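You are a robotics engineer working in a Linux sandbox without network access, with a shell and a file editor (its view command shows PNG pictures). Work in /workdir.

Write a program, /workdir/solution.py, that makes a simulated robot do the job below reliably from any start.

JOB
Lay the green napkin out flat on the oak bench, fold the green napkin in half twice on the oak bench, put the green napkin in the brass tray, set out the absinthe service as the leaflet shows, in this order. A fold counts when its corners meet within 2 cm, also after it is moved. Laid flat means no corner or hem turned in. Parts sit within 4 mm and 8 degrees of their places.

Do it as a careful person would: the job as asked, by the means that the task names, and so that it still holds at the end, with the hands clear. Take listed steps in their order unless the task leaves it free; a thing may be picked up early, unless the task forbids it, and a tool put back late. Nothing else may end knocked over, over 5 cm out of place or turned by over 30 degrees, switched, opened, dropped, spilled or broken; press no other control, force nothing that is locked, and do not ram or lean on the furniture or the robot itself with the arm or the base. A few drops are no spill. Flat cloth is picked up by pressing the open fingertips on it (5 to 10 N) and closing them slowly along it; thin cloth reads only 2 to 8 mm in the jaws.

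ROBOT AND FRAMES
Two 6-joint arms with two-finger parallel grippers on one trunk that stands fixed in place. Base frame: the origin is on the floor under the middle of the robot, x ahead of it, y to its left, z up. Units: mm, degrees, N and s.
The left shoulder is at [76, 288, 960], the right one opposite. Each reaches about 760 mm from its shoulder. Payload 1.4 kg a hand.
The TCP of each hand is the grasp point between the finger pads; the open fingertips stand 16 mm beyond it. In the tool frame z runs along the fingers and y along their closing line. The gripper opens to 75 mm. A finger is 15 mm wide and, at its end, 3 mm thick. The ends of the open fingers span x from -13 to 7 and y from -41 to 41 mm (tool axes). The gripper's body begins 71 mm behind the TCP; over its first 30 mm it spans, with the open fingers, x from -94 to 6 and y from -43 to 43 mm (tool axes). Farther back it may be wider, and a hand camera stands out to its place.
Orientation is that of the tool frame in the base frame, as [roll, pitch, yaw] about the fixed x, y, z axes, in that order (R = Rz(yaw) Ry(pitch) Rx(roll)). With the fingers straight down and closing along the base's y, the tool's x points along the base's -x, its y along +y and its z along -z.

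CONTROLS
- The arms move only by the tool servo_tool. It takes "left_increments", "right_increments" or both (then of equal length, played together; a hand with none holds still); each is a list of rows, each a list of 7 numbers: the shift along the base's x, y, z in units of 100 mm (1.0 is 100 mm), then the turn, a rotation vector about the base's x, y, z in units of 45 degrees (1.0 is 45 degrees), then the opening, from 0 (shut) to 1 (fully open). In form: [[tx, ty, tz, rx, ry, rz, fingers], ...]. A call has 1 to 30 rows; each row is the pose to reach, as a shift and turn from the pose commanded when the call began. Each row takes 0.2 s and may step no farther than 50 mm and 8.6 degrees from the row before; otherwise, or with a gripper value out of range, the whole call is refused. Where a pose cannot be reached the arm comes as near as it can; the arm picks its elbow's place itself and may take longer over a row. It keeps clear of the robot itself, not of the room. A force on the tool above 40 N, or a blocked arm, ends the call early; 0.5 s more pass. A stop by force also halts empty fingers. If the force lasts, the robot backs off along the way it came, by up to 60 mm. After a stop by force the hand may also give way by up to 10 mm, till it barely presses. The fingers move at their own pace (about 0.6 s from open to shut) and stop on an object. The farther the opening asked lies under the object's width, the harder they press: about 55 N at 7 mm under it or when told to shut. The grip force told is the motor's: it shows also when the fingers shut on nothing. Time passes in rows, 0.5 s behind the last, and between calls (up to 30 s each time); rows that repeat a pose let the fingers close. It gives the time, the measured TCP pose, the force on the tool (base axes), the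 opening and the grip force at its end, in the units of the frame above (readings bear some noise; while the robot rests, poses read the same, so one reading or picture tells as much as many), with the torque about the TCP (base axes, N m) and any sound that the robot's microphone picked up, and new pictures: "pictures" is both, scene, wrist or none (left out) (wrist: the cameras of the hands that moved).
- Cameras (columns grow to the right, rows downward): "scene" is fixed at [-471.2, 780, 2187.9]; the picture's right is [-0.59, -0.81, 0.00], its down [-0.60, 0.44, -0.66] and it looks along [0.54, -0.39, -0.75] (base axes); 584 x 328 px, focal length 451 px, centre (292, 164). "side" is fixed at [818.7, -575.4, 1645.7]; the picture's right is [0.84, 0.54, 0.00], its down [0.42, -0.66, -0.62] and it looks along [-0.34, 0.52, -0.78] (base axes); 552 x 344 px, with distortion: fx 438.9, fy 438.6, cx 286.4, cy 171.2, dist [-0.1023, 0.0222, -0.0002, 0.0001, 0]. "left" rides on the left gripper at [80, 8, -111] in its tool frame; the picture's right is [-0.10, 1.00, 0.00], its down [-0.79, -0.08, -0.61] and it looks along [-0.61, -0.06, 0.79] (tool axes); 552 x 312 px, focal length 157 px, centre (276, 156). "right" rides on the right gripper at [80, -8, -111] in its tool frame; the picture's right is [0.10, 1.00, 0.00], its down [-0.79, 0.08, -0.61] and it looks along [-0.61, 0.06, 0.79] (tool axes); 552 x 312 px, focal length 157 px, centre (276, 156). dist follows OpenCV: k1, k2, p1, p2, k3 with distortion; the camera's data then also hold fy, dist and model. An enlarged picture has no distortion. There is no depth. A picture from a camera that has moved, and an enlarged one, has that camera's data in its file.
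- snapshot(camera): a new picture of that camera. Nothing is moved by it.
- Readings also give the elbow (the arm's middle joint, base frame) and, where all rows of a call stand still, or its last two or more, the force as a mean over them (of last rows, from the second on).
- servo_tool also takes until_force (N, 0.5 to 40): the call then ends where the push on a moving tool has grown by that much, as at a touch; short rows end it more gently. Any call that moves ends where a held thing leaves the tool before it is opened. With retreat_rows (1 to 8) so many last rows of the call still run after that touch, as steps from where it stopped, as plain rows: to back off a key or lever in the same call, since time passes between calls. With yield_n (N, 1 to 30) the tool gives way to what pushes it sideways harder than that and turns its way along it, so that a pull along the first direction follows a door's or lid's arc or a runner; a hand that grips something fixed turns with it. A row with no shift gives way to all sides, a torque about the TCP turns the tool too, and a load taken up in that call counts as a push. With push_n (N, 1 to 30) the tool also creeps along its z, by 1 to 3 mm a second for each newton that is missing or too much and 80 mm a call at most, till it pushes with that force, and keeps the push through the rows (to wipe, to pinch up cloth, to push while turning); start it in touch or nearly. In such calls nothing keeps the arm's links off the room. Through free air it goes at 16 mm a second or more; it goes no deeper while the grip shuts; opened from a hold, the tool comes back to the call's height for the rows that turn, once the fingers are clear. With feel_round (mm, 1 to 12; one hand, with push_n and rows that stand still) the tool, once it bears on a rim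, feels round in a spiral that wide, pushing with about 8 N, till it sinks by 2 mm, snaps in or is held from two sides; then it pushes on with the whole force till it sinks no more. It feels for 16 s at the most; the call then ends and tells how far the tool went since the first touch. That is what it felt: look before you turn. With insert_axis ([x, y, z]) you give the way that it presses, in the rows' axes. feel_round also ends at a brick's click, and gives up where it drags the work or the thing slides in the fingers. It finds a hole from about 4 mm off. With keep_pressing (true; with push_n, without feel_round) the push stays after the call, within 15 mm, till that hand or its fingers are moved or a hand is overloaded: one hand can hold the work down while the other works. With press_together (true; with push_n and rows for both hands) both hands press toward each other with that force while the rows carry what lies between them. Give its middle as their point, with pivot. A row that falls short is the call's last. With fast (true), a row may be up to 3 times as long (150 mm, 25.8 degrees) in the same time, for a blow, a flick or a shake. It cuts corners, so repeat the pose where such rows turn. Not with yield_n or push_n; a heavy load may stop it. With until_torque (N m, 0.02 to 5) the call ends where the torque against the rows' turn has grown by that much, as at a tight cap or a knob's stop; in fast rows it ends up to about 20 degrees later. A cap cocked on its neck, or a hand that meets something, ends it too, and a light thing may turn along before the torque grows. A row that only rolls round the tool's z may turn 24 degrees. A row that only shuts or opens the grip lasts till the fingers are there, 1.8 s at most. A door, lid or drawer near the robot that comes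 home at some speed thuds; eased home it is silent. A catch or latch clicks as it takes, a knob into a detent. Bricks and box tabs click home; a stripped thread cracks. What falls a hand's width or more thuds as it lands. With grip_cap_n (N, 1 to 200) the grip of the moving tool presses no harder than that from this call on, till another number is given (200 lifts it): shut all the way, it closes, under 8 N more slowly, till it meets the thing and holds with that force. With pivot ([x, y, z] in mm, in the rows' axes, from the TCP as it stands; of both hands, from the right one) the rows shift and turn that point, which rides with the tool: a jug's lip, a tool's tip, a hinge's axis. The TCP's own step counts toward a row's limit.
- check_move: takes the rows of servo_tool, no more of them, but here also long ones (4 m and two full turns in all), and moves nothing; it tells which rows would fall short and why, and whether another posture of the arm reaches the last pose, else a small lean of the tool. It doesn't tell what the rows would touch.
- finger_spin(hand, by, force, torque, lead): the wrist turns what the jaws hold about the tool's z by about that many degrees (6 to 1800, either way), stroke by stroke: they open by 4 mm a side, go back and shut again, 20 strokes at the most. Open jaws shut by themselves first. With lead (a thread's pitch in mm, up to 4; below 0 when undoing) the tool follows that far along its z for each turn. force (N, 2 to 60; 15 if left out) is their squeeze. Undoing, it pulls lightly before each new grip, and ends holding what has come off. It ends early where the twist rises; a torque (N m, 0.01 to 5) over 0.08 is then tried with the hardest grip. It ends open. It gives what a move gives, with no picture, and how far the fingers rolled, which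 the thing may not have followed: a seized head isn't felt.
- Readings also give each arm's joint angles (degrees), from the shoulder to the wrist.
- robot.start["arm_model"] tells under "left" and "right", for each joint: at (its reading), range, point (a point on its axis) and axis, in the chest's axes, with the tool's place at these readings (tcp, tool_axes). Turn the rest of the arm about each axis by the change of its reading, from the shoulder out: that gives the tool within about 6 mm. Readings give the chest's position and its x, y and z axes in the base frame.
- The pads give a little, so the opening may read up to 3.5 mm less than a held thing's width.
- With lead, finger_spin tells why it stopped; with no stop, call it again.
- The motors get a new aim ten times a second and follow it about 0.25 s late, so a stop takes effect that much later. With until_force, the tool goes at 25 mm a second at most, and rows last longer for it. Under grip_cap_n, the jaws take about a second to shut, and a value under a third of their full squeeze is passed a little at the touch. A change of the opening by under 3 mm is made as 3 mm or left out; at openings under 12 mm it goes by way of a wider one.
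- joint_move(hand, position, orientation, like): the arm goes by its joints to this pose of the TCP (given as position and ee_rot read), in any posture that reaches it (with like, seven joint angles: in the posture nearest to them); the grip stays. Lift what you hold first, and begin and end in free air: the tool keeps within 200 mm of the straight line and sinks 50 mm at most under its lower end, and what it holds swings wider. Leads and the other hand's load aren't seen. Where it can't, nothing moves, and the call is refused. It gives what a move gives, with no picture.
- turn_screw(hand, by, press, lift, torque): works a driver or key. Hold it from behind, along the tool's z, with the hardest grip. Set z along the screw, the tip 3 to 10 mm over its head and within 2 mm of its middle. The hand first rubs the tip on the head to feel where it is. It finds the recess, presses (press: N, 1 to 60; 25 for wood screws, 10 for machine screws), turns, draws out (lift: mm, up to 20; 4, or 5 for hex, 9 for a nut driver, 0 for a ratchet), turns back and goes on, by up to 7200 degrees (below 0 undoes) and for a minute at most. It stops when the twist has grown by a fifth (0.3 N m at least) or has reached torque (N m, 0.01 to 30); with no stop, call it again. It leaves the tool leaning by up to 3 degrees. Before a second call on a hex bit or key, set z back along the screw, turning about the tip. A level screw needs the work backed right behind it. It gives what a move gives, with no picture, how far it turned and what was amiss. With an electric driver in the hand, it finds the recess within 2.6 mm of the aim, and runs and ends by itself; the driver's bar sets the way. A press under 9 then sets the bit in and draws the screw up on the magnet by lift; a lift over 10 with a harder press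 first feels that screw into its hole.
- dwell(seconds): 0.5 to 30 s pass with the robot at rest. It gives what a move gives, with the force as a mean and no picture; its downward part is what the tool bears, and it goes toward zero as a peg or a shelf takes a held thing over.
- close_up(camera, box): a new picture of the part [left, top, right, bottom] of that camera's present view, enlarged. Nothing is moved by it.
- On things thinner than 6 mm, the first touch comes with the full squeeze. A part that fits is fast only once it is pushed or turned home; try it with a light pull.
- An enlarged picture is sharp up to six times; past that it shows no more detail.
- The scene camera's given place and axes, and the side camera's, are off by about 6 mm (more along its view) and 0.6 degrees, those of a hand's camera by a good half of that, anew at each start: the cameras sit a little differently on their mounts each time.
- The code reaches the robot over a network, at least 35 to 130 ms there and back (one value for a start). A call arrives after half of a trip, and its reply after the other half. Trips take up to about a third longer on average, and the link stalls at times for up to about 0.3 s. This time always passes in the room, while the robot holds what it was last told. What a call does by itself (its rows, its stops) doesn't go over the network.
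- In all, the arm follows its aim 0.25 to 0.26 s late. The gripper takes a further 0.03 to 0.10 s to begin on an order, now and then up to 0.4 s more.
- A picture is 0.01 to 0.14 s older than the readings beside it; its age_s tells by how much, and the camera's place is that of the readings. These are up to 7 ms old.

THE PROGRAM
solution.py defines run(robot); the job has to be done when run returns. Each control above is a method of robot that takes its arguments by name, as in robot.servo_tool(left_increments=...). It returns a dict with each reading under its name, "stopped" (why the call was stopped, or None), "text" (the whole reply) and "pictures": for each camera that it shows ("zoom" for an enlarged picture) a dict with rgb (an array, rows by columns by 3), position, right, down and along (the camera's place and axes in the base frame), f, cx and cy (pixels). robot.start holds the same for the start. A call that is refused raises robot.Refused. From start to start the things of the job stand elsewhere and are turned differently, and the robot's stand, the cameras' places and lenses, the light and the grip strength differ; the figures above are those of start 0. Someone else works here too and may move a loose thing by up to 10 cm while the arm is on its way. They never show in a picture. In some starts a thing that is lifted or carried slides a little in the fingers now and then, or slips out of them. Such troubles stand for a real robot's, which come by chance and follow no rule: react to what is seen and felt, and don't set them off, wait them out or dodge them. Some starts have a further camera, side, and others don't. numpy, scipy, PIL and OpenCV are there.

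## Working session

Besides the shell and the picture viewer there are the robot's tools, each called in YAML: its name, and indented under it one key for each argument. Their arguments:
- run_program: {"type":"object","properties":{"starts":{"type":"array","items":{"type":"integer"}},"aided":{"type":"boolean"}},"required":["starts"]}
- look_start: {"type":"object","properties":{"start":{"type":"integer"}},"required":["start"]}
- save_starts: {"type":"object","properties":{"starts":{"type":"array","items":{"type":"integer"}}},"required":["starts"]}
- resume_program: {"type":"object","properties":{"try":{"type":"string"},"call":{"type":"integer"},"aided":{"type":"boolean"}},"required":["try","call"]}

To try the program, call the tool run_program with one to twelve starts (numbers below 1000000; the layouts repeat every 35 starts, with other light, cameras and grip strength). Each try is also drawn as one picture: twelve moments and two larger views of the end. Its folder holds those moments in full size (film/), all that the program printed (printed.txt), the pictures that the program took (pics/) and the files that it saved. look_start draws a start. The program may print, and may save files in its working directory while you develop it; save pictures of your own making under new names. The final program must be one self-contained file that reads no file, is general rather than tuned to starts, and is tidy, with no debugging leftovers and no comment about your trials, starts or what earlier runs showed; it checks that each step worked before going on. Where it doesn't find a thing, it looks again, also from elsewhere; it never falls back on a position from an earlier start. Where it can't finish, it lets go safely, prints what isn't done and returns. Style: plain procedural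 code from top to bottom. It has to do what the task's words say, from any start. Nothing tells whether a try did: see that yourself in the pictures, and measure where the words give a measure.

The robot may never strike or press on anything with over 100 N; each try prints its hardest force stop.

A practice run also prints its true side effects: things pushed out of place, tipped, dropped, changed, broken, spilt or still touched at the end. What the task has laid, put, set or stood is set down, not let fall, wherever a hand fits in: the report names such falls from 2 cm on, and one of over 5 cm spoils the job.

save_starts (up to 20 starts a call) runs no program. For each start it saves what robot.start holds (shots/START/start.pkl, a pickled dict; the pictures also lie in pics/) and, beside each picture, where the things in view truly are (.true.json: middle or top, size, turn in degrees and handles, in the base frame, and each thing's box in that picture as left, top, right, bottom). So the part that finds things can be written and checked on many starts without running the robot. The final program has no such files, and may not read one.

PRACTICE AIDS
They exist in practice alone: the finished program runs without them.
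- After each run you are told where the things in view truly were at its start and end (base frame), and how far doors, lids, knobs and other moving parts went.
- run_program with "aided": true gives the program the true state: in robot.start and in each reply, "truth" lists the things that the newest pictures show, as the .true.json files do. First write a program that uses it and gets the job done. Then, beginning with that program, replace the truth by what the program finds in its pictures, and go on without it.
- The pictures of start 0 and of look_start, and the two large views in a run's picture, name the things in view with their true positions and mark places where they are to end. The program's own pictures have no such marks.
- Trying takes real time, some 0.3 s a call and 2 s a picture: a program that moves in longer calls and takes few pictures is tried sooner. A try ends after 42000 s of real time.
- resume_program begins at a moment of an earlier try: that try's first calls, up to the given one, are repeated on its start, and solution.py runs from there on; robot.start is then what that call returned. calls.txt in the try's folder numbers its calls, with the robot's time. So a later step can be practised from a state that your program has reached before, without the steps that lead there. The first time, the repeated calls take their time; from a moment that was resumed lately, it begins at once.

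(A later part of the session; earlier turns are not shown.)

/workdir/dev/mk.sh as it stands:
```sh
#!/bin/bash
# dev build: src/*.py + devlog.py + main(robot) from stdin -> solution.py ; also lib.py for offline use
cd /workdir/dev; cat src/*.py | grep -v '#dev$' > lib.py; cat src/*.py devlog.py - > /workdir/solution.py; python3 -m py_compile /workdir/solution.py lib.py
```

```bash
cd /workdir/dev/src; sed -n 120,264p 20_cam.py; cd ..; cat common.py ts.py last.py mos.py | head -150
```

```text
        fine, valid = grain(view, grid)
        image = np.clip(128 + 45 * fine, 0, 255).astype(np.uint8)
        points = list({point.pt: point for point in sift.detect(image, valid.astype(np.uint8)) if point.size > 3}.values())
        for point in points:
            point.angle = 0
        points, marks = sift.compute(image, points)
        found.append((sample(grid.astype(np.float32), np.array([point.pt for point in points])), np.sqrt(marks / marks.sum(1, keepdims=True)))
                     if len(points) > 1 else None)
    for i, j in zip(*np.triu_indices(len(views), 1)):
        if found[i] is None or found[j] is None:
            continue
        likeness = found[i][1] @ found[j][1].T * (cdist(found[i][0], found[j][0]) < 110)
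        best = likeness.argmax(1)
        second, top = np.partition(likeness, -2, axis=1)[:, -2:].T
        good = (1 - top < 0.7 * (1 - second)) & (top > 0.85) & (likeness.argmax(0)[best] == np.arange(len(best)))
        one, other = found[i][0][good], found[j][0][best[good]]
        if len(one) >= 10:
            _, agree = cv2.estimateAffine2D(one[:, :2].copy(), other[:, :2].copy(), ransacReprojThreshold=5)
            if agree is not None and agree.sum() >= 8:
                pairs += [(i, j, *a, *b) for a, b in zip(one[agree[:, 0] > 0], other[agree[:, 0] > 0])]
    return np.array(pairs).reshape(-1, 8)


def pose_equations(views, points, sightings, noise, relief):
    """The normal equations for small shifts and turns of the views, and how the points follow their solution.

    A sighting is a point's number, a view's number, the place at which it was seen and a 2 x 2 weight.
    Most points lie within `relief` of the bench.
    """
    point, shot, seen_at, weights = sightings
    place = np.array([view["place"] for view in views])[shot]

    def misses(change):
        ray, start = (seen_at - place) @ turn(change[3:]).T, place + change[:3]
        return np.einsum("nij,nj->ni", weights, (start + ray / ray[:, 2:] * (points[point, 2:] - start[:, 2:]) - points[point])[:, :2])

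    miss, share = misses(np.zeros(6)), min(0.6, 60 / len(point) ** 0.5)
    trust = share * noise / (noise ** 2 + (miss ** 2).sum(1))[:, None, None]
    by_view = np.stack([(misses(change) - miss) / 0.01 for change in 0.01 * np.eye(6)] + [miss], 2) * trust
    slant = (seen_at - place)[:, :2] / (seen_at - place)[:, 2:]
    by_point = weights @ np.concatenate([np.tile(-np.eye(2), (len(point), 1, 1)), slant[:, :, None]], 2) * trust
    own, mixed = np.tile(1e-6 * np.eye(3), (len(points), 1, 1)), by_point.transpose(0, 2, 1) @ by_view
    np.add.at(own, point, by_point.transpose(0, 2, 1) @ by_point)
    shared, normal = np.zeros((len(points), 3, 6 * len(views) + 1)), np.zeros((6 * len(views) + 1,) * 2)
    for k in range(len(views)):
        columns, mine = np.r_[6 * k:6 * k + 6, -1], shot == k
        normal[np.ix_(columns, columns)] += np.einsum("nij,nik->jk", by_view[mine], by_view[mine])
        shared[np.ix_(point[mine], range(3), columns)] += mixed[mine]
    height = points[:, 2] - BENCH
    pull = (share * relief / (relief ** 2 + height ** 2)) ** 2
    own[:, 2, 2] += pull
    shared[:, 2, -1] += pull * height
    following = np.linalg.inv(own) @ shared
    return (normal - shared.reshape(-1, len(normal)).T @ following.reshape(-1, len(normal)))[:-1], following, length(miss)


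def fit_arms(views, points, sight, noise, relief):
    """One step of fitting joint offsets, camera mounts and the points to the sightings. Returns their misses."""
    normal, following, misses = pose_equations(views, points, sight, noise, relief)
    effect = np.zeros((6 * len(views), 24 + 6 * len(views)))
    for k, view in enumerate(views):
        arm, first = ARM[view["hand"]], 12 * list(SIDE).index(view["hand"])
        places, axes = camera_pose(view["hand"], view["q"] + view["play"] + arm["offset"] + 0.01 * np.eye(12, 6),
                                   arm["mount_error"] + 0.01 * np.eye(12, 6, -6))
        slope = np.c_[places - view["place"], turn_of(axes @ view["axes"].T)].T / 0.01
        effect[6 * k:6 * k + 6, np.r_[first:first + 12, 24 + 6 * k:30 + 6 * k]] = np.c_[slope, slope[:, :6]]
    x = np.concatenate([np.r_[ARM[hand]["offset"], ARM[hand]["mount_error"]] for hand in SIDE] + [view["play"] for view in views])
    spread = np.r_[np.tile([1.0] * 3 + [2.0] * 3 + [3.0] * 3 + [0.25] * 3, 2), [0.05] * 6 * len(views)]
    step = -np.linalg.solve(effect.T @ normal[:, :-1] @ effect + np.diag(spread ** -2), effect.T @ normal[:, -1] + x / spread ** 2)
    points -= np.clip(following @ np.r_[effect @ step, 1], -4 * noise, 4 * noise)
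    parts = (x + step).reshape(-1, 6)
    for k, hand in enumerate(SIDE):
        ARM[hand]["offset"], ARM[hand]["mount_error"] = parts[2 * k:2 * k + 2]
    for view, view["play"] in zip(views, parts[4:]):
        update_view(view)
    return misses


def match_patches(views, points, cell, size=17):
    """Sightings of the level patches round these points: where each view shows the pattern that they have in common."""
    square = level_grid([-cell * (size - 1) / 2] * 2, [cell * size / 2] * 2, cell, 0)
    patches, valid = np.zeros((len(views), len(points), size, size), np.float32), np.zeros((len(views), len(points)), bool)
    for k, view in enumerate(views):
        near = length(points - view["place"]) < 2.3 * (view["place"][2] - BENCH)
        valid[k] = near & seen(view, points[:, None, None] + 1.3 * square[::size // 2, ::size // 2]).all((1, 2))
        light, coarse = np.log(view["rgb"].sum(2) + 30.0), cell * view["f"] / (view["place"][2] - BENCH)
        fine = blur(light, 0.5 * coarse) - blur(light, 3.5 * coarse, view["clear"] / 255)
        if valid[k].any():
            patches[k, valid[k]] = sample(fine, project(view, points[valid[k], None, None] + square))
    patches -= patches.mean((2, 3), keepdims=True)
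    patches /= patches.std((2, 3), keepdims=True) + 0.002
    common = patches.sum(0) / np.maximum(valid.sum(0), 1)[:, None, None]
    shot, point = np.nonzero(valid & (valid.sum(0) > 3))
    own, others = patches[shot, point], common[point] + (common[point] - patches[shot, point]) / (valid.sum(0)[point, None, None] - 1)
    own_slope, slope = (np.stack(np.gradient(part, cell, axis=(1, 2)), 1).reshape(len(point), 2, -1) for part in (own, others))
    strength, axes = np.linalg.eigh((lambda m: m + m.transpose(0, 2, 1))(own_slope @ slope.transpose(0, 2, 1)) / 2 / size ** 2)
    strength, change = np.maximum(strength, 1e-6), (common[point] - own).reshape(len(point), -1)
    shift = np.einsum("nij,nj->ni", axes, np.einsum("nji,njk,nk->ni", axes, slope, change) / size ** 2 / (strength + 0.002 / cell ** 2))
    left_over = (change - np.einsum("ni,nik->nk", shift, slope)).var(1)
    good = (left_over < 0.45) & (length(shift) < 2.5 * cell)
    weights = np.sqrt(strength / (strength + (0.1 * left_over[:, None] + 0.01) / cell ** 2))[:, :, None] * axes.transpose(0, 2, 1)
    return point[good], shot[good], (points[point] + np.c_[shift, 0 * point])[good], weights[good]


def fit_calibration(views):
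    """Returns the share of the sightings of the bench that agree within a millimetre."""
    grid = level_grid((130, -520), (950, 760), 2.0, BENCH)
    for noises in ([30, 20, 12, 8, 5, 3, 3], [5, 3, 2]):
        pairs = match_features(views, grid)
        pairs = pairs[::1 + len(pairs) // 3000]
        if len(pairs) < 40:
            return 0
        points, shots = (pairs[:, 2:5] + pairs[:, 5:]) / 2, pairs[:, :2].T.ravel().astype(int)
        pixels = np.array([project(views[k], point) for k, point in zip(shots, np.r_[pairs[:, 2:5], pairs[:, 5:]])])
        for noise in noises:
            seen_at = np.zeros((len(shots), 3))
            for k, view in enumerate(views):
                seen_at[shots == k] = on_level(view, pixels[shots == k], BENCH)
            fit_arms(views, points, (np.tile(np.arange(len(pairs)), 2), shots, seen_at, np.tile(np.eye(2), (len(shots), 1, 1))), noise, 20)
    points = grid[::15, ::15].reshape(-1, 3).copy()
    for cell in (4, 4, 3, 3, 2, 2, 2, 1.5, 1.5, 1.5):
        misses = fit_arms(views, points, match_patches(views, points, cell), cell / 3, cell / 2)
    return (misses < 1).mean()


def update_view(view):
    """Gives a view the pose that the present calibration tells."""
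    arm = ARM[view["hand"]]
    q = view["q"] + view["play"] + arm["offset"]
    view["tool"], (view["place"], view["axes"]) = forward(view["hand"], q), camera_pose(view["hand"], q, arm["mount_error"])
    return view


def calibrate():
    """Looks round with both hands and finds how their true poses differ from the readings."""
    views = []
    for right, left in zip(CALIBRATION_POSES, np.roll(CALIBRATION_POSES, -6, axis=0)):
        swing({"right": forward("right", right), "left": forward("left", left)}, grip=FULL_OPENING)
        views += [look(hand) for hand in SIDE]
    fit = fit_calibration(views)
    for hand in SIDE:
        ARM[hand]["aim"] = tool(hand)
    return views, fit


import pickle,json,glob,os,numpy as np,cv2
def start(n): return pickle.load(open(f'/workdir/shots/{n}/start.pkl','rb'))
def truth(n):
    d={}
    for f in glob.glob(f'/workdir/shots/{n}/pics/*.true.json'):
        for t in json.load(open(f))['things']: d[t['name']]=t
    return d
def save(name,rgb,scale=1):
    if scale!=1: rgb=cv2.resize(rgb,None,fx=scale,fy=scale,interpolation=cv2.INTER_CUBIC)
    cv2.imwrite('/workdir/view/'+name+'.png',rgb[...,::-1] if rgb.ndim==3 else rgb)
def tile(ims,cols):
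    h=max(i.shape[0] for i in ims);w=max(i.shape[1] for i in ims)
    rows=(len(ims)+cols-1)//cols
    o=np.zeros((rows*h,cols*w,3),np.uint8)
    for k,i in enumerate(ims):
        o[k//cols*h:k//cols*h+i.shape[0],k%cols*w:k%cols*w+i.shape[1]]=i
    return o
def load_run(run):
    """log entries with pictures attached: list of (kind, reading, {cam: dict with rgb}, cmd)"""
    d=glob.glob(f'/workdir/runs/{run}*')[0]
    log=pickle.load(open(d+'/log.pkl','rb'))
    js=[(f,json.load(open(f))) for f in sorted(glob.glob(d+'/pics/*.json'))]
    used=set()
    for k,r,cs,cmd in log:
        for name,c in cs.items():
            for f,j in js:
                if f not in used and f.endswith(f'_{name}.json') and np.allclose(j['position'],c['position'],atol=.051) and abs(j['cx']-c['cx'])<.06:
                    used.add(f);c['rgb']=cv2.imread(f[:-5]+'.png')[...,::-1].copy();c['file']=os.path.basename(f)[:-5];break
    return log
def load(run):
    """new style log: returns dict(log, views (with rgb), arm, states, dir)"""
    d=glob.glob(f'/workdir/runs/{run}')[0]
    L=pickle.load(open(d+'/log.pkl','rb'));L['dir']=d
    js=[(f,json.load(open(f))) for f in sorted(glob.glob(d+'/pics/*.json')) if not os.path.basename(f).startswith('000')]
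    used=set()
    for v in L['views']:
        c=v['raw']
        for f,j in js:
            if f not in used and np.allclose(j['position'],c['position'],atol=.051) and abs(j['cx']-c['cx'])<.06 and abs(j['f']-c['f'])<.06:
                used.add(f);v['rgb']=cv2.imread(f[:-5]+'.png')[...,::-1].copy();v['file']=os.path.basename(f)[:-5];break
    return L
def plot(series,w=260,h=260,equal=False,title=''):
    """series: list of (x,y) arrays -> rgb image with unit-ish grid"""
    im=np.full((h,w,3),255,np.uint8);xs=np.concatenate([s[0] for s in series]);ys=np.concatenate([s[1] for s in series])
    x0,x1,y0,y1=xs.min(),xs.max()+1e-9,ys.min(),ys.max()+1e-9
    f=lambda x,y:(int(25+(x-x0)/(x1-x0)*(w-32)),int(h-14-(y-y0)/(y1-y0)*(h-28)))
    for lo,hi,vert in((x0,x1,1),(y0,y1,0)):
        st=10**np.floor(np.log10((hi-lo)/3));st*=[m for m in(1,2,5,10) if (hi-lo)/st/m<=9][0]
        for g in np.arange(np.ceil(lo/st),hi/st+1e-6)*st:
            a,b=(f(g,y0),f(g,y1)) if vert else (f(x0,g),f(x1,g));cv2.line(im,a,b,(215,215,215))
            cv2.putText(im,f'{g:g}',(a[0]-6,h-2) if vert else (0,a[1]+3),0,.33,(0,0,0))
    for (x,y),c in zip(series,[(200,0,0),(0,0,200),(0,140,0),(200,120,0),(150,0,150),(0,150,150)]*9):
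        p=np.array([f(a,b) for a,b in zip(x,y)],np.int32);cv2.polylines(im,[p],False,c,1,cv2.LINE_AA)
        for q in p: cv2.circle(im,tuple(q),2,c,-1)
    cv2.putText(im,title,(30,11),0,.4,(0,0,0));return im
from mos import *
import time
def truth_of(L):
    T={}
    for e in L['log']:
        for t in e[2].get('truth',[]): T.setdefault(t['name'],t)
    return T
if __name__=='__main__':
  ims=[]
  for d in sorted(glob.glob('/workdir/runs/074*')):
    views,L=cal_views(os.path.basename(d)); T=truth_of(L)
    for v in views: update_view(v)
    t0=time.time(); learn_bench(views); s=d[-3:]
    for f,name,per in((find_tray,'brass tray',90),(find_board,'absinthe board',180),(find_plank,'walnut serving plank',180)):
        m,y,sc=f(views); s+=f" | {(m-T[name]['centre'])[:2].round()} {wrap(y-T[name]['yaw'],per):.1f} {sc:.2f}"
    P=np.array(pale_posts(views)); b=np.array(T['oak bench']['top'])-[587,220,0]
    bas=P[P[:,0]<620+b[0]]
    print(s,'front',front_edge(views)-187-b[0],'basket',(bas[:,:2].min(0)-b[:2]) if len(bas) else None,len(P),round(time.time()-t0,1), JOB['bench']['left'].round(2))
import sys
from common import *
import glob
run=sys.argv[1]; nz=int(sys.argv[2]); ns=eval(sys.argv[3]); cols=int(sys.argv[4]) if len(sys.argv)>4 else 3
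def L(f): return np.clip(255*(cv2.imread(f)[...,::-1]/255.)**0.6,0,255).astype(np.uint8)
fs=sorted(glob.glob(f'/workdir/runs/{run}*/pics/*.png'),key=lambda f:int(os.path.basename(f).split('_')[0]))
z=[f for f in fs if 'zoom' in f][-nz:] if nz else []; s=[f for f in fs if 'side' in f]; s=[s[k] for k in ns]
ims=[cv2.resize(L(f),(368,208),interpolation=cv2.INTER_AREA) for f in z]+[cv2.resize(L(f)[50:215,170:462],(368,208),interpolation=cv2.INTER_CUBIC) for f in s]
print([os.path.basename(f) for f in z+s]); save('z',tile(ims,cols))
import sys
from common import *
import lib
from lib import *
def cal_views(run):
    L=load(run); ARM.update(L['arm']); return [v for v in L['views'][:24] if 'rgb' in v],L
def mosaic(views,grid):
    cols=np.array([sample(v['rgb'].astype(np.float32),project(v,grid)) for v in views]); ok=np.array([seen(v,grid)&(length(grid-v['place'])<2.2*(v['place'][2]-BENCH)) for v in views])
    return cols,ok
if __name__=='__main__':
    ims=[]
    for run in sys.argv[1:]:
        views,L=cal_views(run)
        for v in views: update_view(v)
        g=level_grid((60,-520),(950,900),3.0,BENCH+5); cols,ok=mosaic(views,g)
        m=np.nanmedian(np.where(ok[...,None],cols,np.nan),0); ims.append(np.nan_to_num(m).astype(np.uint8)[::-1,::-1]); print(run,len(views),ok.sum(0).max())
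    save('z',tile(ims,3))
```

```bash
cd /workdir/dev; cat > queue.txt <<'E'
narrow=(42,15),f=10,bias=(3,6)
narrow=(40,32),f=10,bias=(3,6),rel=25
narrow=(42,42,30),f=10,bias=(3,6)
E
./mk.sh < m_cloth.py
```

```text
(no output)
```

run_program:
  starts: [35,36,37]
  aided: true

```text
start 35: the program ran to its end; ended at 758 s after 331 calls; force stops 0; side effects: none; picture: runs/075_start35/film.png
truly, at the start (base frame, mm): green napkin middle [499.0, 104.0, 758.0], its own corners [[436.0, 115.0, 736.0], [488.0, -4.0, 736.0], [492.0, 109.0, 806.0], [510.0, 226.0, 736.0]], 18% lying open; oak bench top [587.0, 220.0, 735.0], turned -90.0 degrees; linen tray top [439.0, 413.0, 739.0], turned -93.0 degrees; walnut serving plank middle [515.0, -259.0, 766.0], turned -91.0 degrees; reservoir glass middle [247.0, -173.0, 789.0], turned 176.0 degrees; small carafe middle [411.0, -188.0, 800.0], turned -63.0 degrees; absinthe miniature middle [394.0, -285.0, 784.0], turned -148.0 degrees; dripper bowl middle [282.0, -248.0, 756.0], turned -173.0 degrees; absinthe sugar cube middle [304.0, -149.0, 752.0], turned -151.0 degrees; carafe stopper middle [294.0, -391.0, 759.0], turned 71.0 degrees; stirrer middle [369.0, -371.0, 803.0], turned -91.0 degrees; absinthe board middle [401.0, -258.0, 753.0], turned -91.0 degrees
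truly, at the end (base frame, mm): green napkin middle [434.0, 387.0, 750.0], its own corners [[554.0, 363.0, 753.0], [549.0, 367.0, 749.0], [542.0, 450.0, 740.0], [518.0, 487.0, 740.0]], 30% lying open; oak bench top [587.0, 220.0, 735.0], turned -90.0 degrees; linen tray top [427.0, 426.0, 739.0], turned -85.0 degrees; walnut serving plank middle [515.0, -259.0, 766.0], turned -91.0 degrees; reservoir glass middle [247.0, -173.0, 789.0], turned 176.0 degrees; small carafe middle [411.0, -188.0, 800.0], turned -63.0 degrees; absinthe miniature middle [394.0, -285.0, 784.0], turned -148.0 degrees; dripper bowl middle [282.0, -248.0, 756.0], turned -173.0 degrees; absinthe sugar cube middle [304.0, -149.0, 752.0], turned -151.0 degrees; carafe stopper middle [294.0, -391.0, 759.0], turned 71.0 degrees; stirrer middle [369.0, -371.0, 803.0], turned -91.0 degrees; absinthe board middle [401.0, -258.0, 753.0], turned -91.0 degrees; brass tray middle [427.0, 426.0, 746.0], turned -85.0 degrees
flat at 453.4
strip [ 20. 368.  32. 370.]
down spread 94 horiz 94
tray spread 125 horiz 123
home spread 130 horiz 129

start 36: the program ran to its end; ended at 1320 s after 550 calls; force stops 0; side effects: none; picture: runs/075_start36/film.png
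truly, at the start (base frame, mm): green napkin middle [500.0, 104.0, 758.0], its own corners [[436.0, 114.0, 736.0], [488.0, -4.0, 736.0], [503.0, 129.0, 802.0], [514.0, 226.0, 738.0]], 18% lying open; oak bench top [587.0, 220.0, 735.0], turned -90.0 degrees; linen tray top [410.0, 353.0, 739.0], turned -89.0 degrees; walnut serving plank middle [507.0, -250.0, 766.0], turned -87.0 degrees; reservoir glass middle [394.0, -168.0, 789.0], turned 99.0 degrees; small carafe middle [385.0, -253.0, 800.0], turned 84.0 degrees; absinthe miniature middle [268.0, -318.0, 784.0], turned -67.0 degrees; dripper bowl middle [312.0, -176.0, 756.0], turned -87.0 degrees; absinthe sugar cube middle [438.0, -240.0, 752.0], turned 80.0 degrees; carafe stopper middle [432.0, -322.0, 759.0], turned -102.0 degrees; stirrer middle [368.0, -372.0, 804.0], turned -87.0 degrees; absinthe board middle [392.0, -256.0, 753.0], turned -87.0 degrees; brass tray middle [410.0, 353.0, 746.0], turned -89.0 degrees
truly, at the end (base frame, mm): green napkin middle [454.0, 196.0, 755.0], its own corners [[395.0, 135.0, 745.0], [431.0, 195.0, 736.0], [382.0, 198.0, 736.0], [385.0, 193.0, 745.0]], 18% lying open; oak bench top [587.0, 220.0, 735.0], turned -90.0 degrees; linen tray top [358.0, 474.0, 739.0], turned -94.0 degrees; walnut serving plank middle [507.0, -250.0, 766.0], turned -87.0 degrees; reservoir glass middle [394.0, -168.0, 789.0], turned 99.0 degrees; small carafe middle [385.0, -253.0, 800.0], turned 84.0 degrees; absinthe miniature middle [268.0, -318.0, 784.0], turned -67.0 degrees; dripper bowl middle [312.0, -176.0, 756.0], turned -87.0 degrees; absinthe sugar cube middle [438.0, -240.0, 752.0], turned 80.0 degrees; carafe stopper middle [432.0, -322.0, 759.0], turned -102.0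 degrees; stirrer middle [368.0, -372.0, 804.0], turned -87.0 degrees; brass tray middle [358.0, 474.0, 746.0], turned -94.0 degrees; absinthe board middle [392.0, -256.0, 753.0], turned -87.0 degrees; small wooden bin middle [767.0, -314.0, 772.0], turned -94.0 degrees
ain
    JOB['shape'] = spread_napkin(JOB['heap']); mark('flat'); say('flat at', JOB['reply']['t'])
                   ~~~~~~~~~~~~~^^^^^^^^^^^^^
  File "solution.py", line 1268, in spread_napkin
    raise Unfinished("the napkin does not lie flat")
<run_path>.Unfinished: the napkin does not lie flat

start 37: the program ran to its end; ended at 297 s after 112 calls; force stops 0; side effects: guest napkin is still touched; picture: runs/075_start37/film.png
truly, at the start (base frame, mm): green napkin middle [499.0, 104.0, 758.0], its own corners [[436.0, 115.0, 736.0], [488.0, -4.0, 736.0], [492.0, 109.0, 806.0], [510.0, 226.0, 736.0]], 18% lying open; oak bench top [587.0, 220.0, 735.0], turned -90.0 degrees; linen tray top [426.0, 388.0, 739.0], turned -102.0 degrees; walnut serving plank middle [516.0, -253.0, 766.0], turned -92.0 degrees; reservoir glass middle [419.0, -155.0, 789.0], turned -92.0 degrees; small carafe middle [416.0, -240.0, 800.0], turned -92.0 degrees; absinthe miniature middle [304.0, -370.0, 784.0], turned -125.0 degrees; dripper bowl middle [328.0, -162.0, 756.0], turned -92.0 degrees; absinthe sugar cube middle [258.0, -259.0, 752.0], turned 160.0 degrees; carafe stopper middle [265.0, -197.0, 759.0], turned 148.0 degrees; stirrer middle [368.0, -361.0, 803.0], turned -92.0 degrees; brass tray middle [426.0, 388.0, 746.0], turned -102.0 degrees; absinthe board middle [401.0, -249.0, 753.0], turned -92.0 degrees
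truly, at the end (base frame, mm): green napkin middle [375.0, 237.0, 780.0], its own corners [[335.0, 173.0, 736.0], [413.0, 75.0, 736.0], [479.0, 315.0, 737.0], [357.0, 402.0, 807.0]], 27% lying open; oak bench top [587.0, 220.0, 735.0], turned -90.0 degrees; linen tray top [369.0, 466.0, 739.0], turned -100.0 degrees; walnut serving plank middle [516.0, -253.0, 766.0], turned -92.0 degrees; reservoir glass middle [419.0, -155.0, 789.0], turned -92.0 degrees; small carafe middle [416.0, -240.0, 800.0], turned -92.0 degrees; absinthe miniature middle [304.0, -370.0, 784.0], turned -125.0 degrees; dripper bowl middle [328.0, -162.0, 756.0], turned -92.0 degrees; absinthe sugar cube middle [258.0, -259.0, 752.0], turned 160.0 degrees; carafe stopper middle [265.0, -197.0, 759.0], turned 148.0 degrees; stirrer middle [368.0, -361.0, 803.0], turned -92.0 degrees; brass tray middle [369.0, 466.0, 746.0], turned -100.0 degrees; absinthe board middle [401.0, -249.0, 753.0], turned -92.0 degrees; teal t-shirt middle [583.0, 744.0, 783.0], its own corners (two of the hem, then the upper outer ends) [[591.0, 650.0, 743.0], [563.0, 754.0, 741.0], [712.0, 664.0, 751.0], [523.0, 675.0, 740.0]], the middle of its top edge [615.0, 855.0, 743.0], 12% lying open
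                            ~~~~~~^^^^^^^^^^^^^^^^^^^
  File "solution.py", line 1082, in facing
    return pointing(np.clip(yaw_of(hand) + wrap(way - 90 * ARM[hand]["inner"] - yaw_of(hand)), -120, 120))
                                                           ~~~~~~~~~^^^^^^^^^
KeyError: 'inner'
```

```bash
cd /workdir/runs; for s in 35 36 37; do echo "--- $s"; cut -c1-230 075_start$s/dev.txt | head -120; done
```

```text
--- 35
VARIANT narrow=(42,15),f=10,bias=(3,6) 14:23:40
fit 0.9229066022544283 181.0 118.30994394672155 [502.44 125.41 736.  ] (array([429.72, 423.72, 757.  ]), np.float64(87.5))
== mark cal call 36 t=53.5 real 91
   tray [431. 425. 757.] 87.5 0.57
goal [351.   463.43 757.  ]
slid #44 t=107.4 left p=[253.5 521.9 762.9] miss=[12.9  5.2 -0.1] r=3.2 F=[3.4, 0.5, 0.0] open=0.0 gf=38.5
   tray [371. 442. 757.] 4.5 0.64
slid #53 t=128.8 left p=[255.5 562.5 762.5] miss=[ 4.  -5.3 -0.5] r=2.1 F=[-0.1, -2.0, -1.0] open=0.0 gf=35.5
   tray [367. 451. 757.] 2.5 0.67
slid #62 t=149.7 left p=[243.4 552.3 763.6] miss=[8.1 1.8 0.6] r=1.8 F=[2.6, 1.5, -0.4] open=0.0 gf=38.5
   tray [361. 455. 757.] 3.0 0.64
== mark parked call 68 t=160.9 real 176
   flat? 0.158 [ 1.  2. 45.  0.] [208. 115. 208. 113.] [np.float64(8.9), np.float64(14.2), np.float64(14.5), np.float64(15.7)]
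== pass 60 heap 1
hung #93 [[363, -10, 830], [423, -38, 822], [445, -4, 1064], [390, 45, 1064]] 0.1 1222.0
dragged #96 [[359, 101, 752], [403, 46, 739], [514, 325, 743], [341, 361, 748]] 0.3 898.0
== mark dragged call 96 t=233.6 real 320
   corners [([396.0, 51.0], 136, np.float64(2.6)), ([314.0, 47.0], 51, np.float64(9.2)), ([496.0, 359.0], 177, np.float64(18.9)), ([359.0, 559.0], -52, np.float64(23.4)), ([423.0, 559.0], -125, np.float64(36.3))]
   take 3 right lean 6 body->-134 cam->-134 q=[51. 67. 52. 55. 91.  5.]
taut 339 #119 [[354, 37, 801], [395, -72, 1010], [460, 226, 944], [331, 314, 946]] 0.26 1098.0
triangle #123 [[266, 43, 736], [566, -82, 736], [475, 227, 736], [423, 325, 770]] 0.66 783.0
== mark triangle call 123 t=295.6 real 509
   corners [([266.0, 50.0], 20, np.float64(5.3)), ([618.0, 285.0], -148, np.float64(5.8)), ([434.0, 352.0], -63, np.float64(9.2)), ([569.0, -111.0], 88, np.float64(20.3))]
   take 25 left lean 0 body->-180 cam->120 q=[ 45.  41. 104.  35.  90. -14.]
taut 280 #157 [[416, 262, 1098], [417, -46, 1071], [433, -87, 809], [431, 271, 789]] 0.14 1126.0
   carry cost 14.1
laid #160 [[293, 260, 758], [278, -56, 736], [600, -83, 736], [600, 281, 737]] 0.87 786.0
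!! call 170 stopped in row 3 (left hand): the arm was blocked (arm near the robot's body); the commanded pose is now the measured one []
free #172 [[223, 280, 736], [227, -87, 737], [599, -78, 736], [581, 291, 737]] 0.96 746.0
   sides [358. 367. 372. 369.] diag [519. 518.] h [0. 1. 0. 1.]
== mark free call 172 t=408.0 real 845
   flat? 0.965 [3. 3. 1. 1.] [353. 365. 371. 363.] [np.float64(2.2), np.float64(3.5), np.float64(5.4), np.float64(9.7)]
== mark flat call 191 t=453.4 real 885
   centred left [180.1 177.2] 10.4
   centred right [185.9 189. ] 24.3
before #195 [[223, 280, 736], [227, -87, 737], [599, -78, 736], [581, 291, 737]] 0.96 746.0
pinched #209 [[216, 276, 736], [250, -94, 737], [585, -85, 736], [580, 288, 737]] 0.93 758.0
   moved [ -7.  23. -14.  -1.] [0.0, 1.7]
pinched #223 [[234, 283, 736], [249, -89, 737], [561, -98, 736], [575, 276, 736]] 0.87 762.0
   moved [ 11.  22. -39.  -7.] [2.1, 2.1]
   carry cost 29.1
strip #229 [[302, 300, 736], [627, 128, 736], [631, 96, 736], [322, 300, 739]] 0.5 751.0
   sides [ 20. 368.  32. 370.] diag [387. 350.] h [0. 0. 0. 3.]
== mark strip call 250 t=589.3 real 1156
   centred right [193.3 205.6] 5.7
before #268 [[302, 300, 736], [627, 128, 736], [631, 96, 736], [322, 300, 739]] 0.5 751.0
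== mark sharp call 268 t=626.6 real 1302
   centred left [202.  180.6] 13.5
   centred right [193.2 206. ] 5.3
rucked #281 [[299, 297, 736], [626, 124, 736], [629, 94, 736], [318, 297, 739]] 0.49 754.0
   moved [-1.  1. -1. -2.] [-4. -4. -3. -4.] [72.7, 73.1]
   centred left [191.6 197.3] 9.8
   centred right [196.7 178.5] 10.0
rucked #297 [[307, 284, 736], [613, 114, 736], [613, 89, 736], [339, 281, 737]] 0.44 775.0
   moved [ 11.  -7. -13.  24.] [-12. -19. -14. -10.] [1.9, 1.9]
== mark pinched call 297 t=675.4 real 1523
pinched #299 [[307, 284, 736], [613, 114, 736], [613, 89, 736], [339, 281, 737]] 0.44 775.0
   hems [177. 175. 190. 148.] spread 363 horiz 363
hang #301 [[495, 93, 736], [556, 54, 736], [592, 87, 736], [595, 119, 754]] 0.11 940.0
   hems [200. 194. 181. 158.] spread 105 horiz 103
== mark hang call 301 t=682.0 real 1565
down #303 [[484, 81, 736], [559, 48, 736], [569, 81, 736], [550, 142, 736]] 0.26 778.0
   hems [121. 200. 191. 155.] spread 94 horiz 94
== mark down call 303 t=688.6 real 1605
held #308 [[484, 81, 736], [559, 48, 736], [570, 85, 736], [551, 142, 736]] 0.26 777.0
   tow 138.0 [114.  90.  88.  94. 107. 124.] [[393.0, 174.0], [424.0, 267.0], [436.0, 347.0], [428.0, 414.0], [401.0, 468.0], [355.0, 509.0], [290.0, 537.0]]
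towed #311 [[494, 388, 759], [486, 390, 751], [482, 470, 740], [458, 506, 740]] 0.29 776.0
   hems [244. 237. 196. 165.] spread 125 horiz 123
== mark towed call 311 t=709.6 real 1723
in tray #315 [[494, 388, 759], [486, 390, 751], [482, 470, 740], [458, 506, 740]] 0.3 776.0
== mark in tray call 315 t=716.0 real 1734
   tray [362. 454. 757.] 3.5 0.58
slid #323 t=740.9 left p=[538.  380.8 764.2] miss=[-8.9  4.7  1.2] r=2.8 F=[-6.1, 0.1, 1.2] open=0.0 gf=42.3
   tray [422. 432. 757.] 6.0 0.46
home #331 [[554, 363, 753], [549, 367, 749], [542, 450, 740], [518, 487, 740]] 0.3 776.0
--- 36
VARIANT narrow=(42,42,30),f=10,bias=(3,6) 14:23:42
fit 0.903711558854719 189.0 115.80994394672155 [510.91 108.74 736.  ] (array([409.72, 346.72, 757.  ]), np.float64(0.5))
== mark cal call 36 t=50.9 real 92
   tray [411. 353. 757.] 3.5 0.47
goal [359.   462.91 757.  ]
slid #45 t=109.7 left p=[312.8 560.5 768.7] miss=[  5.7 -12.    5.7] r=2.9 F=[0.3, -3.1, 2.6] open=0.0 gf=36.8
   tray [367. 450. 757.] 2.5 0.51
slid #54 t=130.1 left p=[290.3 567.  766.3] miss=[ 2.1 -5.3  3.3] r=1.1 F=[1.2, -3.5, 2.7] open=0.0 gf=38.2
   tray [361. 460. 757.] 3.0 0.52
== mark parked call 60 t=141.8 real 165
   flat? 0.15 [ 0. 31. 39.  0.] [214. 108. 231.  92.] [np.float64(7.6), np.float64(8.5), np.float64(10.4), np.float64(18.6)]
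== pass 60 heap 1
hung #85 [[326, 15, 880], [435, -23, 846], [457, 26, 1098], [384, 33, 1114]] 0.11 1237.0
dragged #88 [[327, 186, 735], [410, 95, 736], [494, 313, 766], [377, 392, 807]] 0.27 904.0
== mark dragged call 88 t=212.6 real 317
   corners [([419.0, 86.0], 125, np.float64(5.1)), ([328.0, 559.0], -53, np.float64(17.3)), ([496.0, 371.0], 161, np.float64(20.8)), ([450.0, 559.0], -129, np.float64(41.3))]
   take 12 right lean 24 body->-145 cam->-145 q=[53. 61. 66. 30. 97. 16.]
taut 320 #110 [[355, 87, 812], [372, -32, 1048], [470, 239, 986], [354, 312, 992]] 0.29 1108.0
triangle #114 [[279, 89, 737], [543, -33, 759], [551, 227, 736], [493, 293, 738]] 0.62 800.0
== mark triangle call 114 t=273.3 real 547
   corners [([292.0, 81.0], 13, np.float64(4.7)), ([501.0, 323.0], -78, np.float64(7.8)), ([638.0, 238.0], -157, np.float64(9.8)), ([590.0, 291.0], -130, np.float64(13.1)), ([638.0, -48.0], 158, np.float64(19.1))]
   take 24 left lean 0 body->-180 cam->113 q=[ 40.  42. 104.  35.  90. -26.]
taut 280 #137 [[386, 250, 1083], [395, -13, 1096], [434, -64, 811], [395, 267, 787]] 0.12 1133.0
   carry cost 14.6
laid #140 [[270, 254, 743], [283, -13, 753], [579, -81, 736], [582, 267, 736]] 0.85 799.0
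!! call 148 None ["left hand out of reach, approached as far as the arm can: row 2 (row 2: the arm would meet the robot's body; short by 4.0 mm and 1.0 degrees)"]
free #150 [[211, 293, 736], [231, -57, 736], [583, -69, 737], [567, 281, 736]] 0.96 744.0
   sides [356. 351. 352. 350.] diag [519. 477.] h [0. 0. 1. 0.]
== mark free call 150 t=354.8 real 808
   flat? 0.942 [3. 7. 2. 6.] [374. 350. 358. 341.] [np.float64(3.7), np.float64(5.1), np.float64(5.4), np.float64(10.2)]
== pass 90 heap 1
hung #186 [[329, -56, 932], [403, -14, 788], [392, 28, 895], [399, 40, 1197]] 0.12 1228.0
dragged #189 [[314, 271, 739], [410, 66, 736], [378, 152, 736], [401, 380, 830]] 0.41 879.0
== mark dragged call 189 t=460.0 real 988
   corners [([368.0, 15.0], 77, np.float64(5.9)), ([326.0, 559.0], -54, np.float64(17.4)), ([425.0, 559.0], -129, np.float64(34.9))]
   take 0 right lean 0 body->-180 cam->-13 q=[  53.   55.   76.   48.   90. -114.]
taut 374 #217 [[357, 176, 831], [369, -122, 1014], [416, 55, 900], [396, 310, 1037]] 0.21 1088.0
triangle #221 [[303, 156, 736], [501, -115, 736], [398, 29, 736], [596, 270, 736]] 0.54 779.0
== mark triangle call 221 t=529.0 real 1326
   corners [([309.0, 152.0], -13, np.float64(2.2)), ([618.0, 274.0], -137, np.float64(9.8)), ([592.0, -48.0], -133, np.float64(17.1)), ([588.0, -35.0], 138, np.float64(18.8)), ([600.0, -136.0], 129, np.float64(20.0))]
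   take 0 left lean 0 body->-180 cam->-103 q=[ 21.  32. 122.  26.  90.  98.]
taut 334 #250 [[378, 277, 1116], [383, -46, 1045], [385, -107, 879], [387, 250, 834]] 0.15 1142.0
   carry cost 14.9
laid #253 [[265, 272, 776], [331, -23, 747], [518, -109, 737], [575, 254, 736]] 0.79 798.0
!! call 262 None ["right hand out of reach, approached as far as the arm can: row 11 (row 11: the arm would meet the robot's body; short by 6.0 mm and 0.0 degrees)"]
free #266 [[241, 285, 736], [326, -16, 739], [525, -114, 738], [565, 245, 736]] 0.81 755.0
   sides [326. 313. 222. 361.] diag [490. 354.] h [0. 3. 2. 0.]
== mark free call 266 t=625.9 real 1829
!! call 278 None ["right hand out of reach, approached as far as the arm can: row 2 (row 2: the arm would meet the robot's body; short by 4.0 mm and 1.0 degrees)"]
   flat? 0.796 [75.  2.  7.  4.] [361. 330. 361. 330.] [np.float64(1.4), np.float64(4.4), np.float64(9.6), np.float64(11.0)]
== pass 40 pair -1.0
   take 45 left lean 6 body->133 cam->133 q=[ 12.  64.  58.  53.  87. -35.] right lean 6 body->-139 cam->-139 q=[ 28.  68.  51.  56.  89. -14.]
taut 281 #317 [[328, 289, 830], [422, -34, 810], [392, -9, 1082], [425, 275, 1072]] 0.11 1130.0
laid #320 [[261, 298, 736], [316, -48, 744], [580, -42, 747], [566, 261, 736]] 0.84 781.0
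free #330 [[284, 298, 736], [316, -48, 744], [624, -94, 737], [607, 263, 736]] 0.93 751.0
   sides [325. 348. 311. 357.] diag [519. 426.] h [0. 8. 1. 0.]
== mark free call 330 t=776.9 real 2286
!! call 338 None ['left hand out of reach, approached as far as the arm can: row 2 (row 2: joint 4 at its end (1 is at the shoulder); short by 19.0 mm and 7.0 degrees)']
   flat? 0.922 [48.  6.  3.  7.] [372. 362. 362. 336.] [np.float64(3.8), np.float64(8.2), np.float64(9.1), np.float64(9.2)]
== pass 110 heap 1
   take 0 left lean 0 body->-180 cam->-140 q=[  2.  27. 130.  23.  90.  42.]
hung #377 [[370, -4, 1178], [383, 6, 870], [441, 40, 736], [368, -7, 919]] 0.1 1211.0
dragged #380 [[355, 358, 856], [361, 135, 744], [436, 41, 736], [387, 143, 758]] 0.35 872.0
== mark dragged call 380 t=899.0 real 2583
   corners [([487.0, 22.0], 123, np.float64(4.5)), ([309.0, 136.0], 15, np.float64(7.5))]
   take 12 right lean 24 body->-147 cam->-147 q=[42. 61. 66. 29. 94.  8.]
taut 333 #403 [[362, 286, 1051], [349, -15, 960], [317, -89, 1050], [361, 160, 820]] 0.18 1095.0
triangle #407 [[536, 295, 736], [433, -26, 737], [441, -54, 771], [321, 161, 752]] 0.48 802.0
== mark triangle call 407 t=966.4 real 2903
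   corners [([589.0, 297.0], -137, np.float64(10.3)), ([553.0, 299.0], -73, np.float64(14.4)), ([472.0, -101.0], 82, np.float64(17.2))]
free #421 [[532, 295, 736], [406, -8, 741], [332, 79, 736], [321, 163, 752]] 0.37 788.0
   sides [249. 328. 114.  86.] diag [294. 191.] h [ 0.  5.  0. 16.]
== mark free call 421 t=996.5 real 3049
   flat? 0.342 [  5.   3. 125.   3.] [259. 219. 305. 217.] [np.float64(8.6), np.float64(9.9), np.float64(12.0), np.float64(15.0)]
== pass 60 heap 1
hung #459 [[339, -2, 1198], [426, 49, 921], [446, -21, 791], [347, -50, 956]] 0.09 1213.0
dragged #462 [[344, 344, 890], [400, 187, 736], [455, 51, 737], [336, 203, 752]] 0.24 893.0
== mark dragged call 462 t=1103.7 real 3328
   corners [([439.0, 64.0], 71, np.float64(7.4)), ([487.0, 89.0], 148, np.float64(16.8))]
free #476 [[370, 148, 749], [399, 187, 736], [456, 51, 736], [336, 205, 752]] 0.19 786.0
   sides [ 66.  50. 147. 196.] diag [130.  67.] h [13.  0.  0. 16.]
== mark free call 476 t=1136.3 real 3523
   flat? 0.156 [ 6.  1. 65. 48.] [145. 181. 151. 216.] [np.float64(11.4), np.float64(12.0), np.float64(16.0), np.float64(18.2)]
== pass 90 heap 1
hung #512 [[398, -53, 1051], [383, -15, 1069], [382, 44, 922], [351, 0, 1114]] 0.09 1222.0
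dragged #515 [[348, 262, 736], [352, 320, 751], [378, 230, 736], [343, 392, 788]] 0.16 892.0
== mark dragged call 515 t=1234.3 real 3727
   corners [([389.0, 224.0], 72, np.float64(6.3)), ([359.0, 559.0], -52, np.float64(27.5))]
free #529 [[395, 135, 745], [431, 195, 736], [382, 198, 736], [385, 193, 745]] 0.18 804.0
   sides [59. 71. 49. 11.] diag [65. 47.] h [9. 0. 0. 9.]
== mark free call 529 t=1266.8 real 3841
   flat? 0.152 [ 9. 43.  4. 19.] [161. 168. 123. 172.] [np.float64(6.9), np.float64(14.9)]
Traceback (most recent call last):
  File "solution.py", line 1510, in run
    main(robot)
    ~~~~^^^^^^^
  File "solution.py", line 1601, in main
    JOB['shape'] = spread_napkin(JOB['heap']); mark('flat'); say('flat at', JOB['reply']['t'])
                   ~~~~~~~~~~~~~^^^^^^^^^^^^^
  File "solution.py", line 1268, in spread_napkin
    raise Unfinished("the napkin does not lie flat")
<run_path>.Unfinished: the napkin does not lie flat

--- 37
VARIANT narrow=(40,32),f=10,bias=(3,6),rel=25 14:23:42
fit 0.9480874316939891 183.0 123.80994394672155 [500.7  116.91 736.  ] (array([423.22, 390.22, 757.  ]), np.float64(78.0))
== mark cal call 36 t=51.5 real 94
   tray [421. 386. 757.] 77.0 0.62
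goal [353.   487.73 757.  ]
slid #45 t=113.1 left p=[281.7 597.  761.7] miss=[  8.9 -11.5  -1.3] r=3.7 F=[0.0, -2.9, 2.5] open=0.0 gf=39.5
   tray [373. 465. 757.] 78.5 0.53
slid #56 t=146.1 left p=[269.8 592.3 763.7] miss=[ 9.1 -3.1  0.7] r=2.2 F=[0.6, -2.2, 0.1] open=0.0 gf=38.9
   tray [366. 469. 757.] 80.0 0.56
slid #67 t=178.1 left p=[271.9 599.9 762. ] miss=[ 1.7 -6.9 -1. ] r=1.4 F=[-1.0, -2.9, 1.4] open=0.0 gf=39.8
   tray [366. 469. 757.] 80.0 0.55
== mark parked call 75 t=201.8 real 211
   flat? 0.155 [ 1. 31. 51. 31.] [234. 116. 258. 121.] [np.float64(8.4), np.float64(14.8), np.float64(16.5), np.float64(18.4)]
== pass 60 heap 1
hung #100 [[332, 38, 864], [427, -49, 822], [461, 6, 1058], [389, 28, 1112]] 0.1 1223.0
dragged #103 [[335, 173, 736], [413, 75, 736], [479, 315, 737], [357, 402, 807]] 0.27 886.0
== mark dragged call 103 t=273.2 real 367
   corners [([451.0, 97.0], 169, np.float64(10.4)), ([416.0, 55.0], 109, np.float64(11.2)), ([371.0, 65.0], 49, np.float64(13.6)), ([454.0, 325.0], 164, np.float64(18.0)), ([319.0, 121.0], 33, np.float64(18.8))]
Traceback (most recent call last):
  File "solution.py", line 1510, in run
    main(robot)
    ~~~~^^^^^^^
  File "solution.py", line 1601, in main
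    JOB['shape'] = spread_napkin(JOB['heap']); mark('flat'); say('flat at', JOB['reply']['t'])
                   ~~~~~~~~~~~~~^^^^^^^^^^^^^
  File "solution.py", line 1264, in spread_napkin
    put_down()
    ~~~~~~~~^^
  File "solution.py", line 1172, in put_down
    stop = pair(440, z, 260 if len(hands) == 2 else 100)
  File "solution.py", line 1087, in pair
    return {hand: (np.array([x, JOB["lane"] + side * apart / 2, z]), facing(hand, -side * way)) for hand, side in SIDE.items()}
                                                                     ~~~~~~^^^^^^^^^^^^^^^^^^^
  File "solution.py", line 1082, in facing
    return pointing(np.clip(yaw_of(hand) + wrap(way - 90 * ARM[hand]["inner"] - yaw_of(hand)), -120, 120))
                                                           ~~~~~~~~~^^^^^^^^^
KeyError: 'inner'
```

```bash
cd /workdir
cd dev; cat film.py plog.py both.py; ls ../runs/075_start35 ../runs/075_start35/pics | head -80
```

```text
import sys
from common import *
run,cam,cols,sc=sys.argv[1],sys.argv[2],int(sys.argv[3]),float(sys.argv[4]);sl=sys.argv[5] if len(sys.argv)>5 else ':'
box=eval(sys.argv[6]) if len(sys.argv)>6 else (0,0,9999,9999)
fs=eval("sorted(glob.glob(f'/workdir/runs/{run}*/pics/*{cam}.png'),key=lambda f:int(os.path.basename(f).split('_')[0]))["+sl+"]")
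print([os.path.basename(f)[:-4] for f in fs])
ims=[cv2.imread(f)[...,::-1][box[1]:box[3],box[0]:box[2]] for f in fs]
save('z',tile([cv2.resize(np.clip(255*(im/255.)**0.6,0,255).astype(np.uint8),None,fx=sc,fy=sc,interpolation=cv2.INTER_CUBIC if sc>1 else cv2.INTER_AREA) for im in ims],cols))
import sys,pickle,glob,numpy as np
from lib import *
np.set_printoptions(precision=1,suppress=True,linewidth=190)
run,h,a,b=sys.argv[1],sys.argv[2],int(sys.argv[3]),int(sys.argv[4])
d=pickle.load(open(glob.glob(f'/workdir/runs/{run}*')[0]+'/log.pkl','rb'))
ARM.update(d['arm'])
for i,(name,kw,r,p) in enumerate(d['log']):
    if a<=i<=b and h+'_position' in r and kw.get(h+'_increments'):
        q=read_joints(h,r)+ARM[h]['offset']; o=r.get('orders',{}).get(h)
        P,R=forward(h,q)
        print(i,len(kw.get(h+'_increments',[])),P,'aim',o[2][0] if o else '','tilt %.2f'%np.degrees(R[2,1]),'y->%.0f'%heading(R[:,1]),'F',r[h+'_force'],'T',r[h+'_ft_torque'],'op',r[h+'_opening'],r[h+'_gripper_force'],r.get('stopped') or '')
import sys
from common import *
# both.py run cols scale : side pictures (cropped) + outline overlays
run=sys.argv[1];cols=int(sys.argv[2]);sc=float(sys.argv[3])
d=glob.glob(f'/workdir/runs/{run}*')[0]
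ims=[]
for f in sorted(glob.glob(d+'/pics/*side.png')):
    if os.path.basename(f).startswith('000'): continue
    im=cv2.imread(f)[10:310,110:450,::-1].copy(); im=cv2.resize(im,None,fx=sc,fy=sc,interpolation=cv2.INTER_CUBIC)
    cv2.putText(im,os.path.basename(f)[:-9],(3,14),0,.5,(255,255,0),1);ims.append(im)
for f in sorted(glob.glob(d+'/o*.png')):
    ims.append(cv2.resize(cv2.imread(f)[...,::-1],(int(340*sc),int(300*sc)),interpolation=cv2.INTER_AREA))
if len(sys.argv)>4: ims=eval('ims['+sys.argv[4]+']')
save('z',tile(ims,cols));print(len(ims))
../runs/075_start35:
calls.txt
dev.txt
film
film.png
log.pkl
o0036.png
o0078.png
o0102.png
o0129.png
o0191.png
o0250.png
pics
printed.txt
solution.py

../runs/075_start35/pics:
000_left.json
000_left.png
000_right.json
000_right.png
000_scene.json
000_scene.png
000_side.json
000_side.png
003_left.json
003_left.png
004_right.json
004_right.png
006_left.json
006_left.png
007_right.json
007_right.png
010_left.json
010_left.png
011_right.json
011_right.png
013_left.json
013_left.png
014_right.json
014_right.png
017_left.json
017_left.png
018_right.json
018_right.png
020_left.json
020_left.png
021_right.json
021_right.png
024_left.json
024_left.png
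025_right.json
025_right.png
027_left.json
027_left.png
028_right.json
028_right.png
031_left.json
031_left.png
032_right.json
032_right.png
034_left.json
034_left.png
035_right.json
035_right.png
038_left.json
038_left.png
039_right.json
039_right.png
041_left.json
041_left.png
042_right.json
042_right.png
046_zoom.json
046_zoom.png
049_zoom.json
049_zoom.png
059_zoom.json
059_zoom.png
061_zoom.json
```

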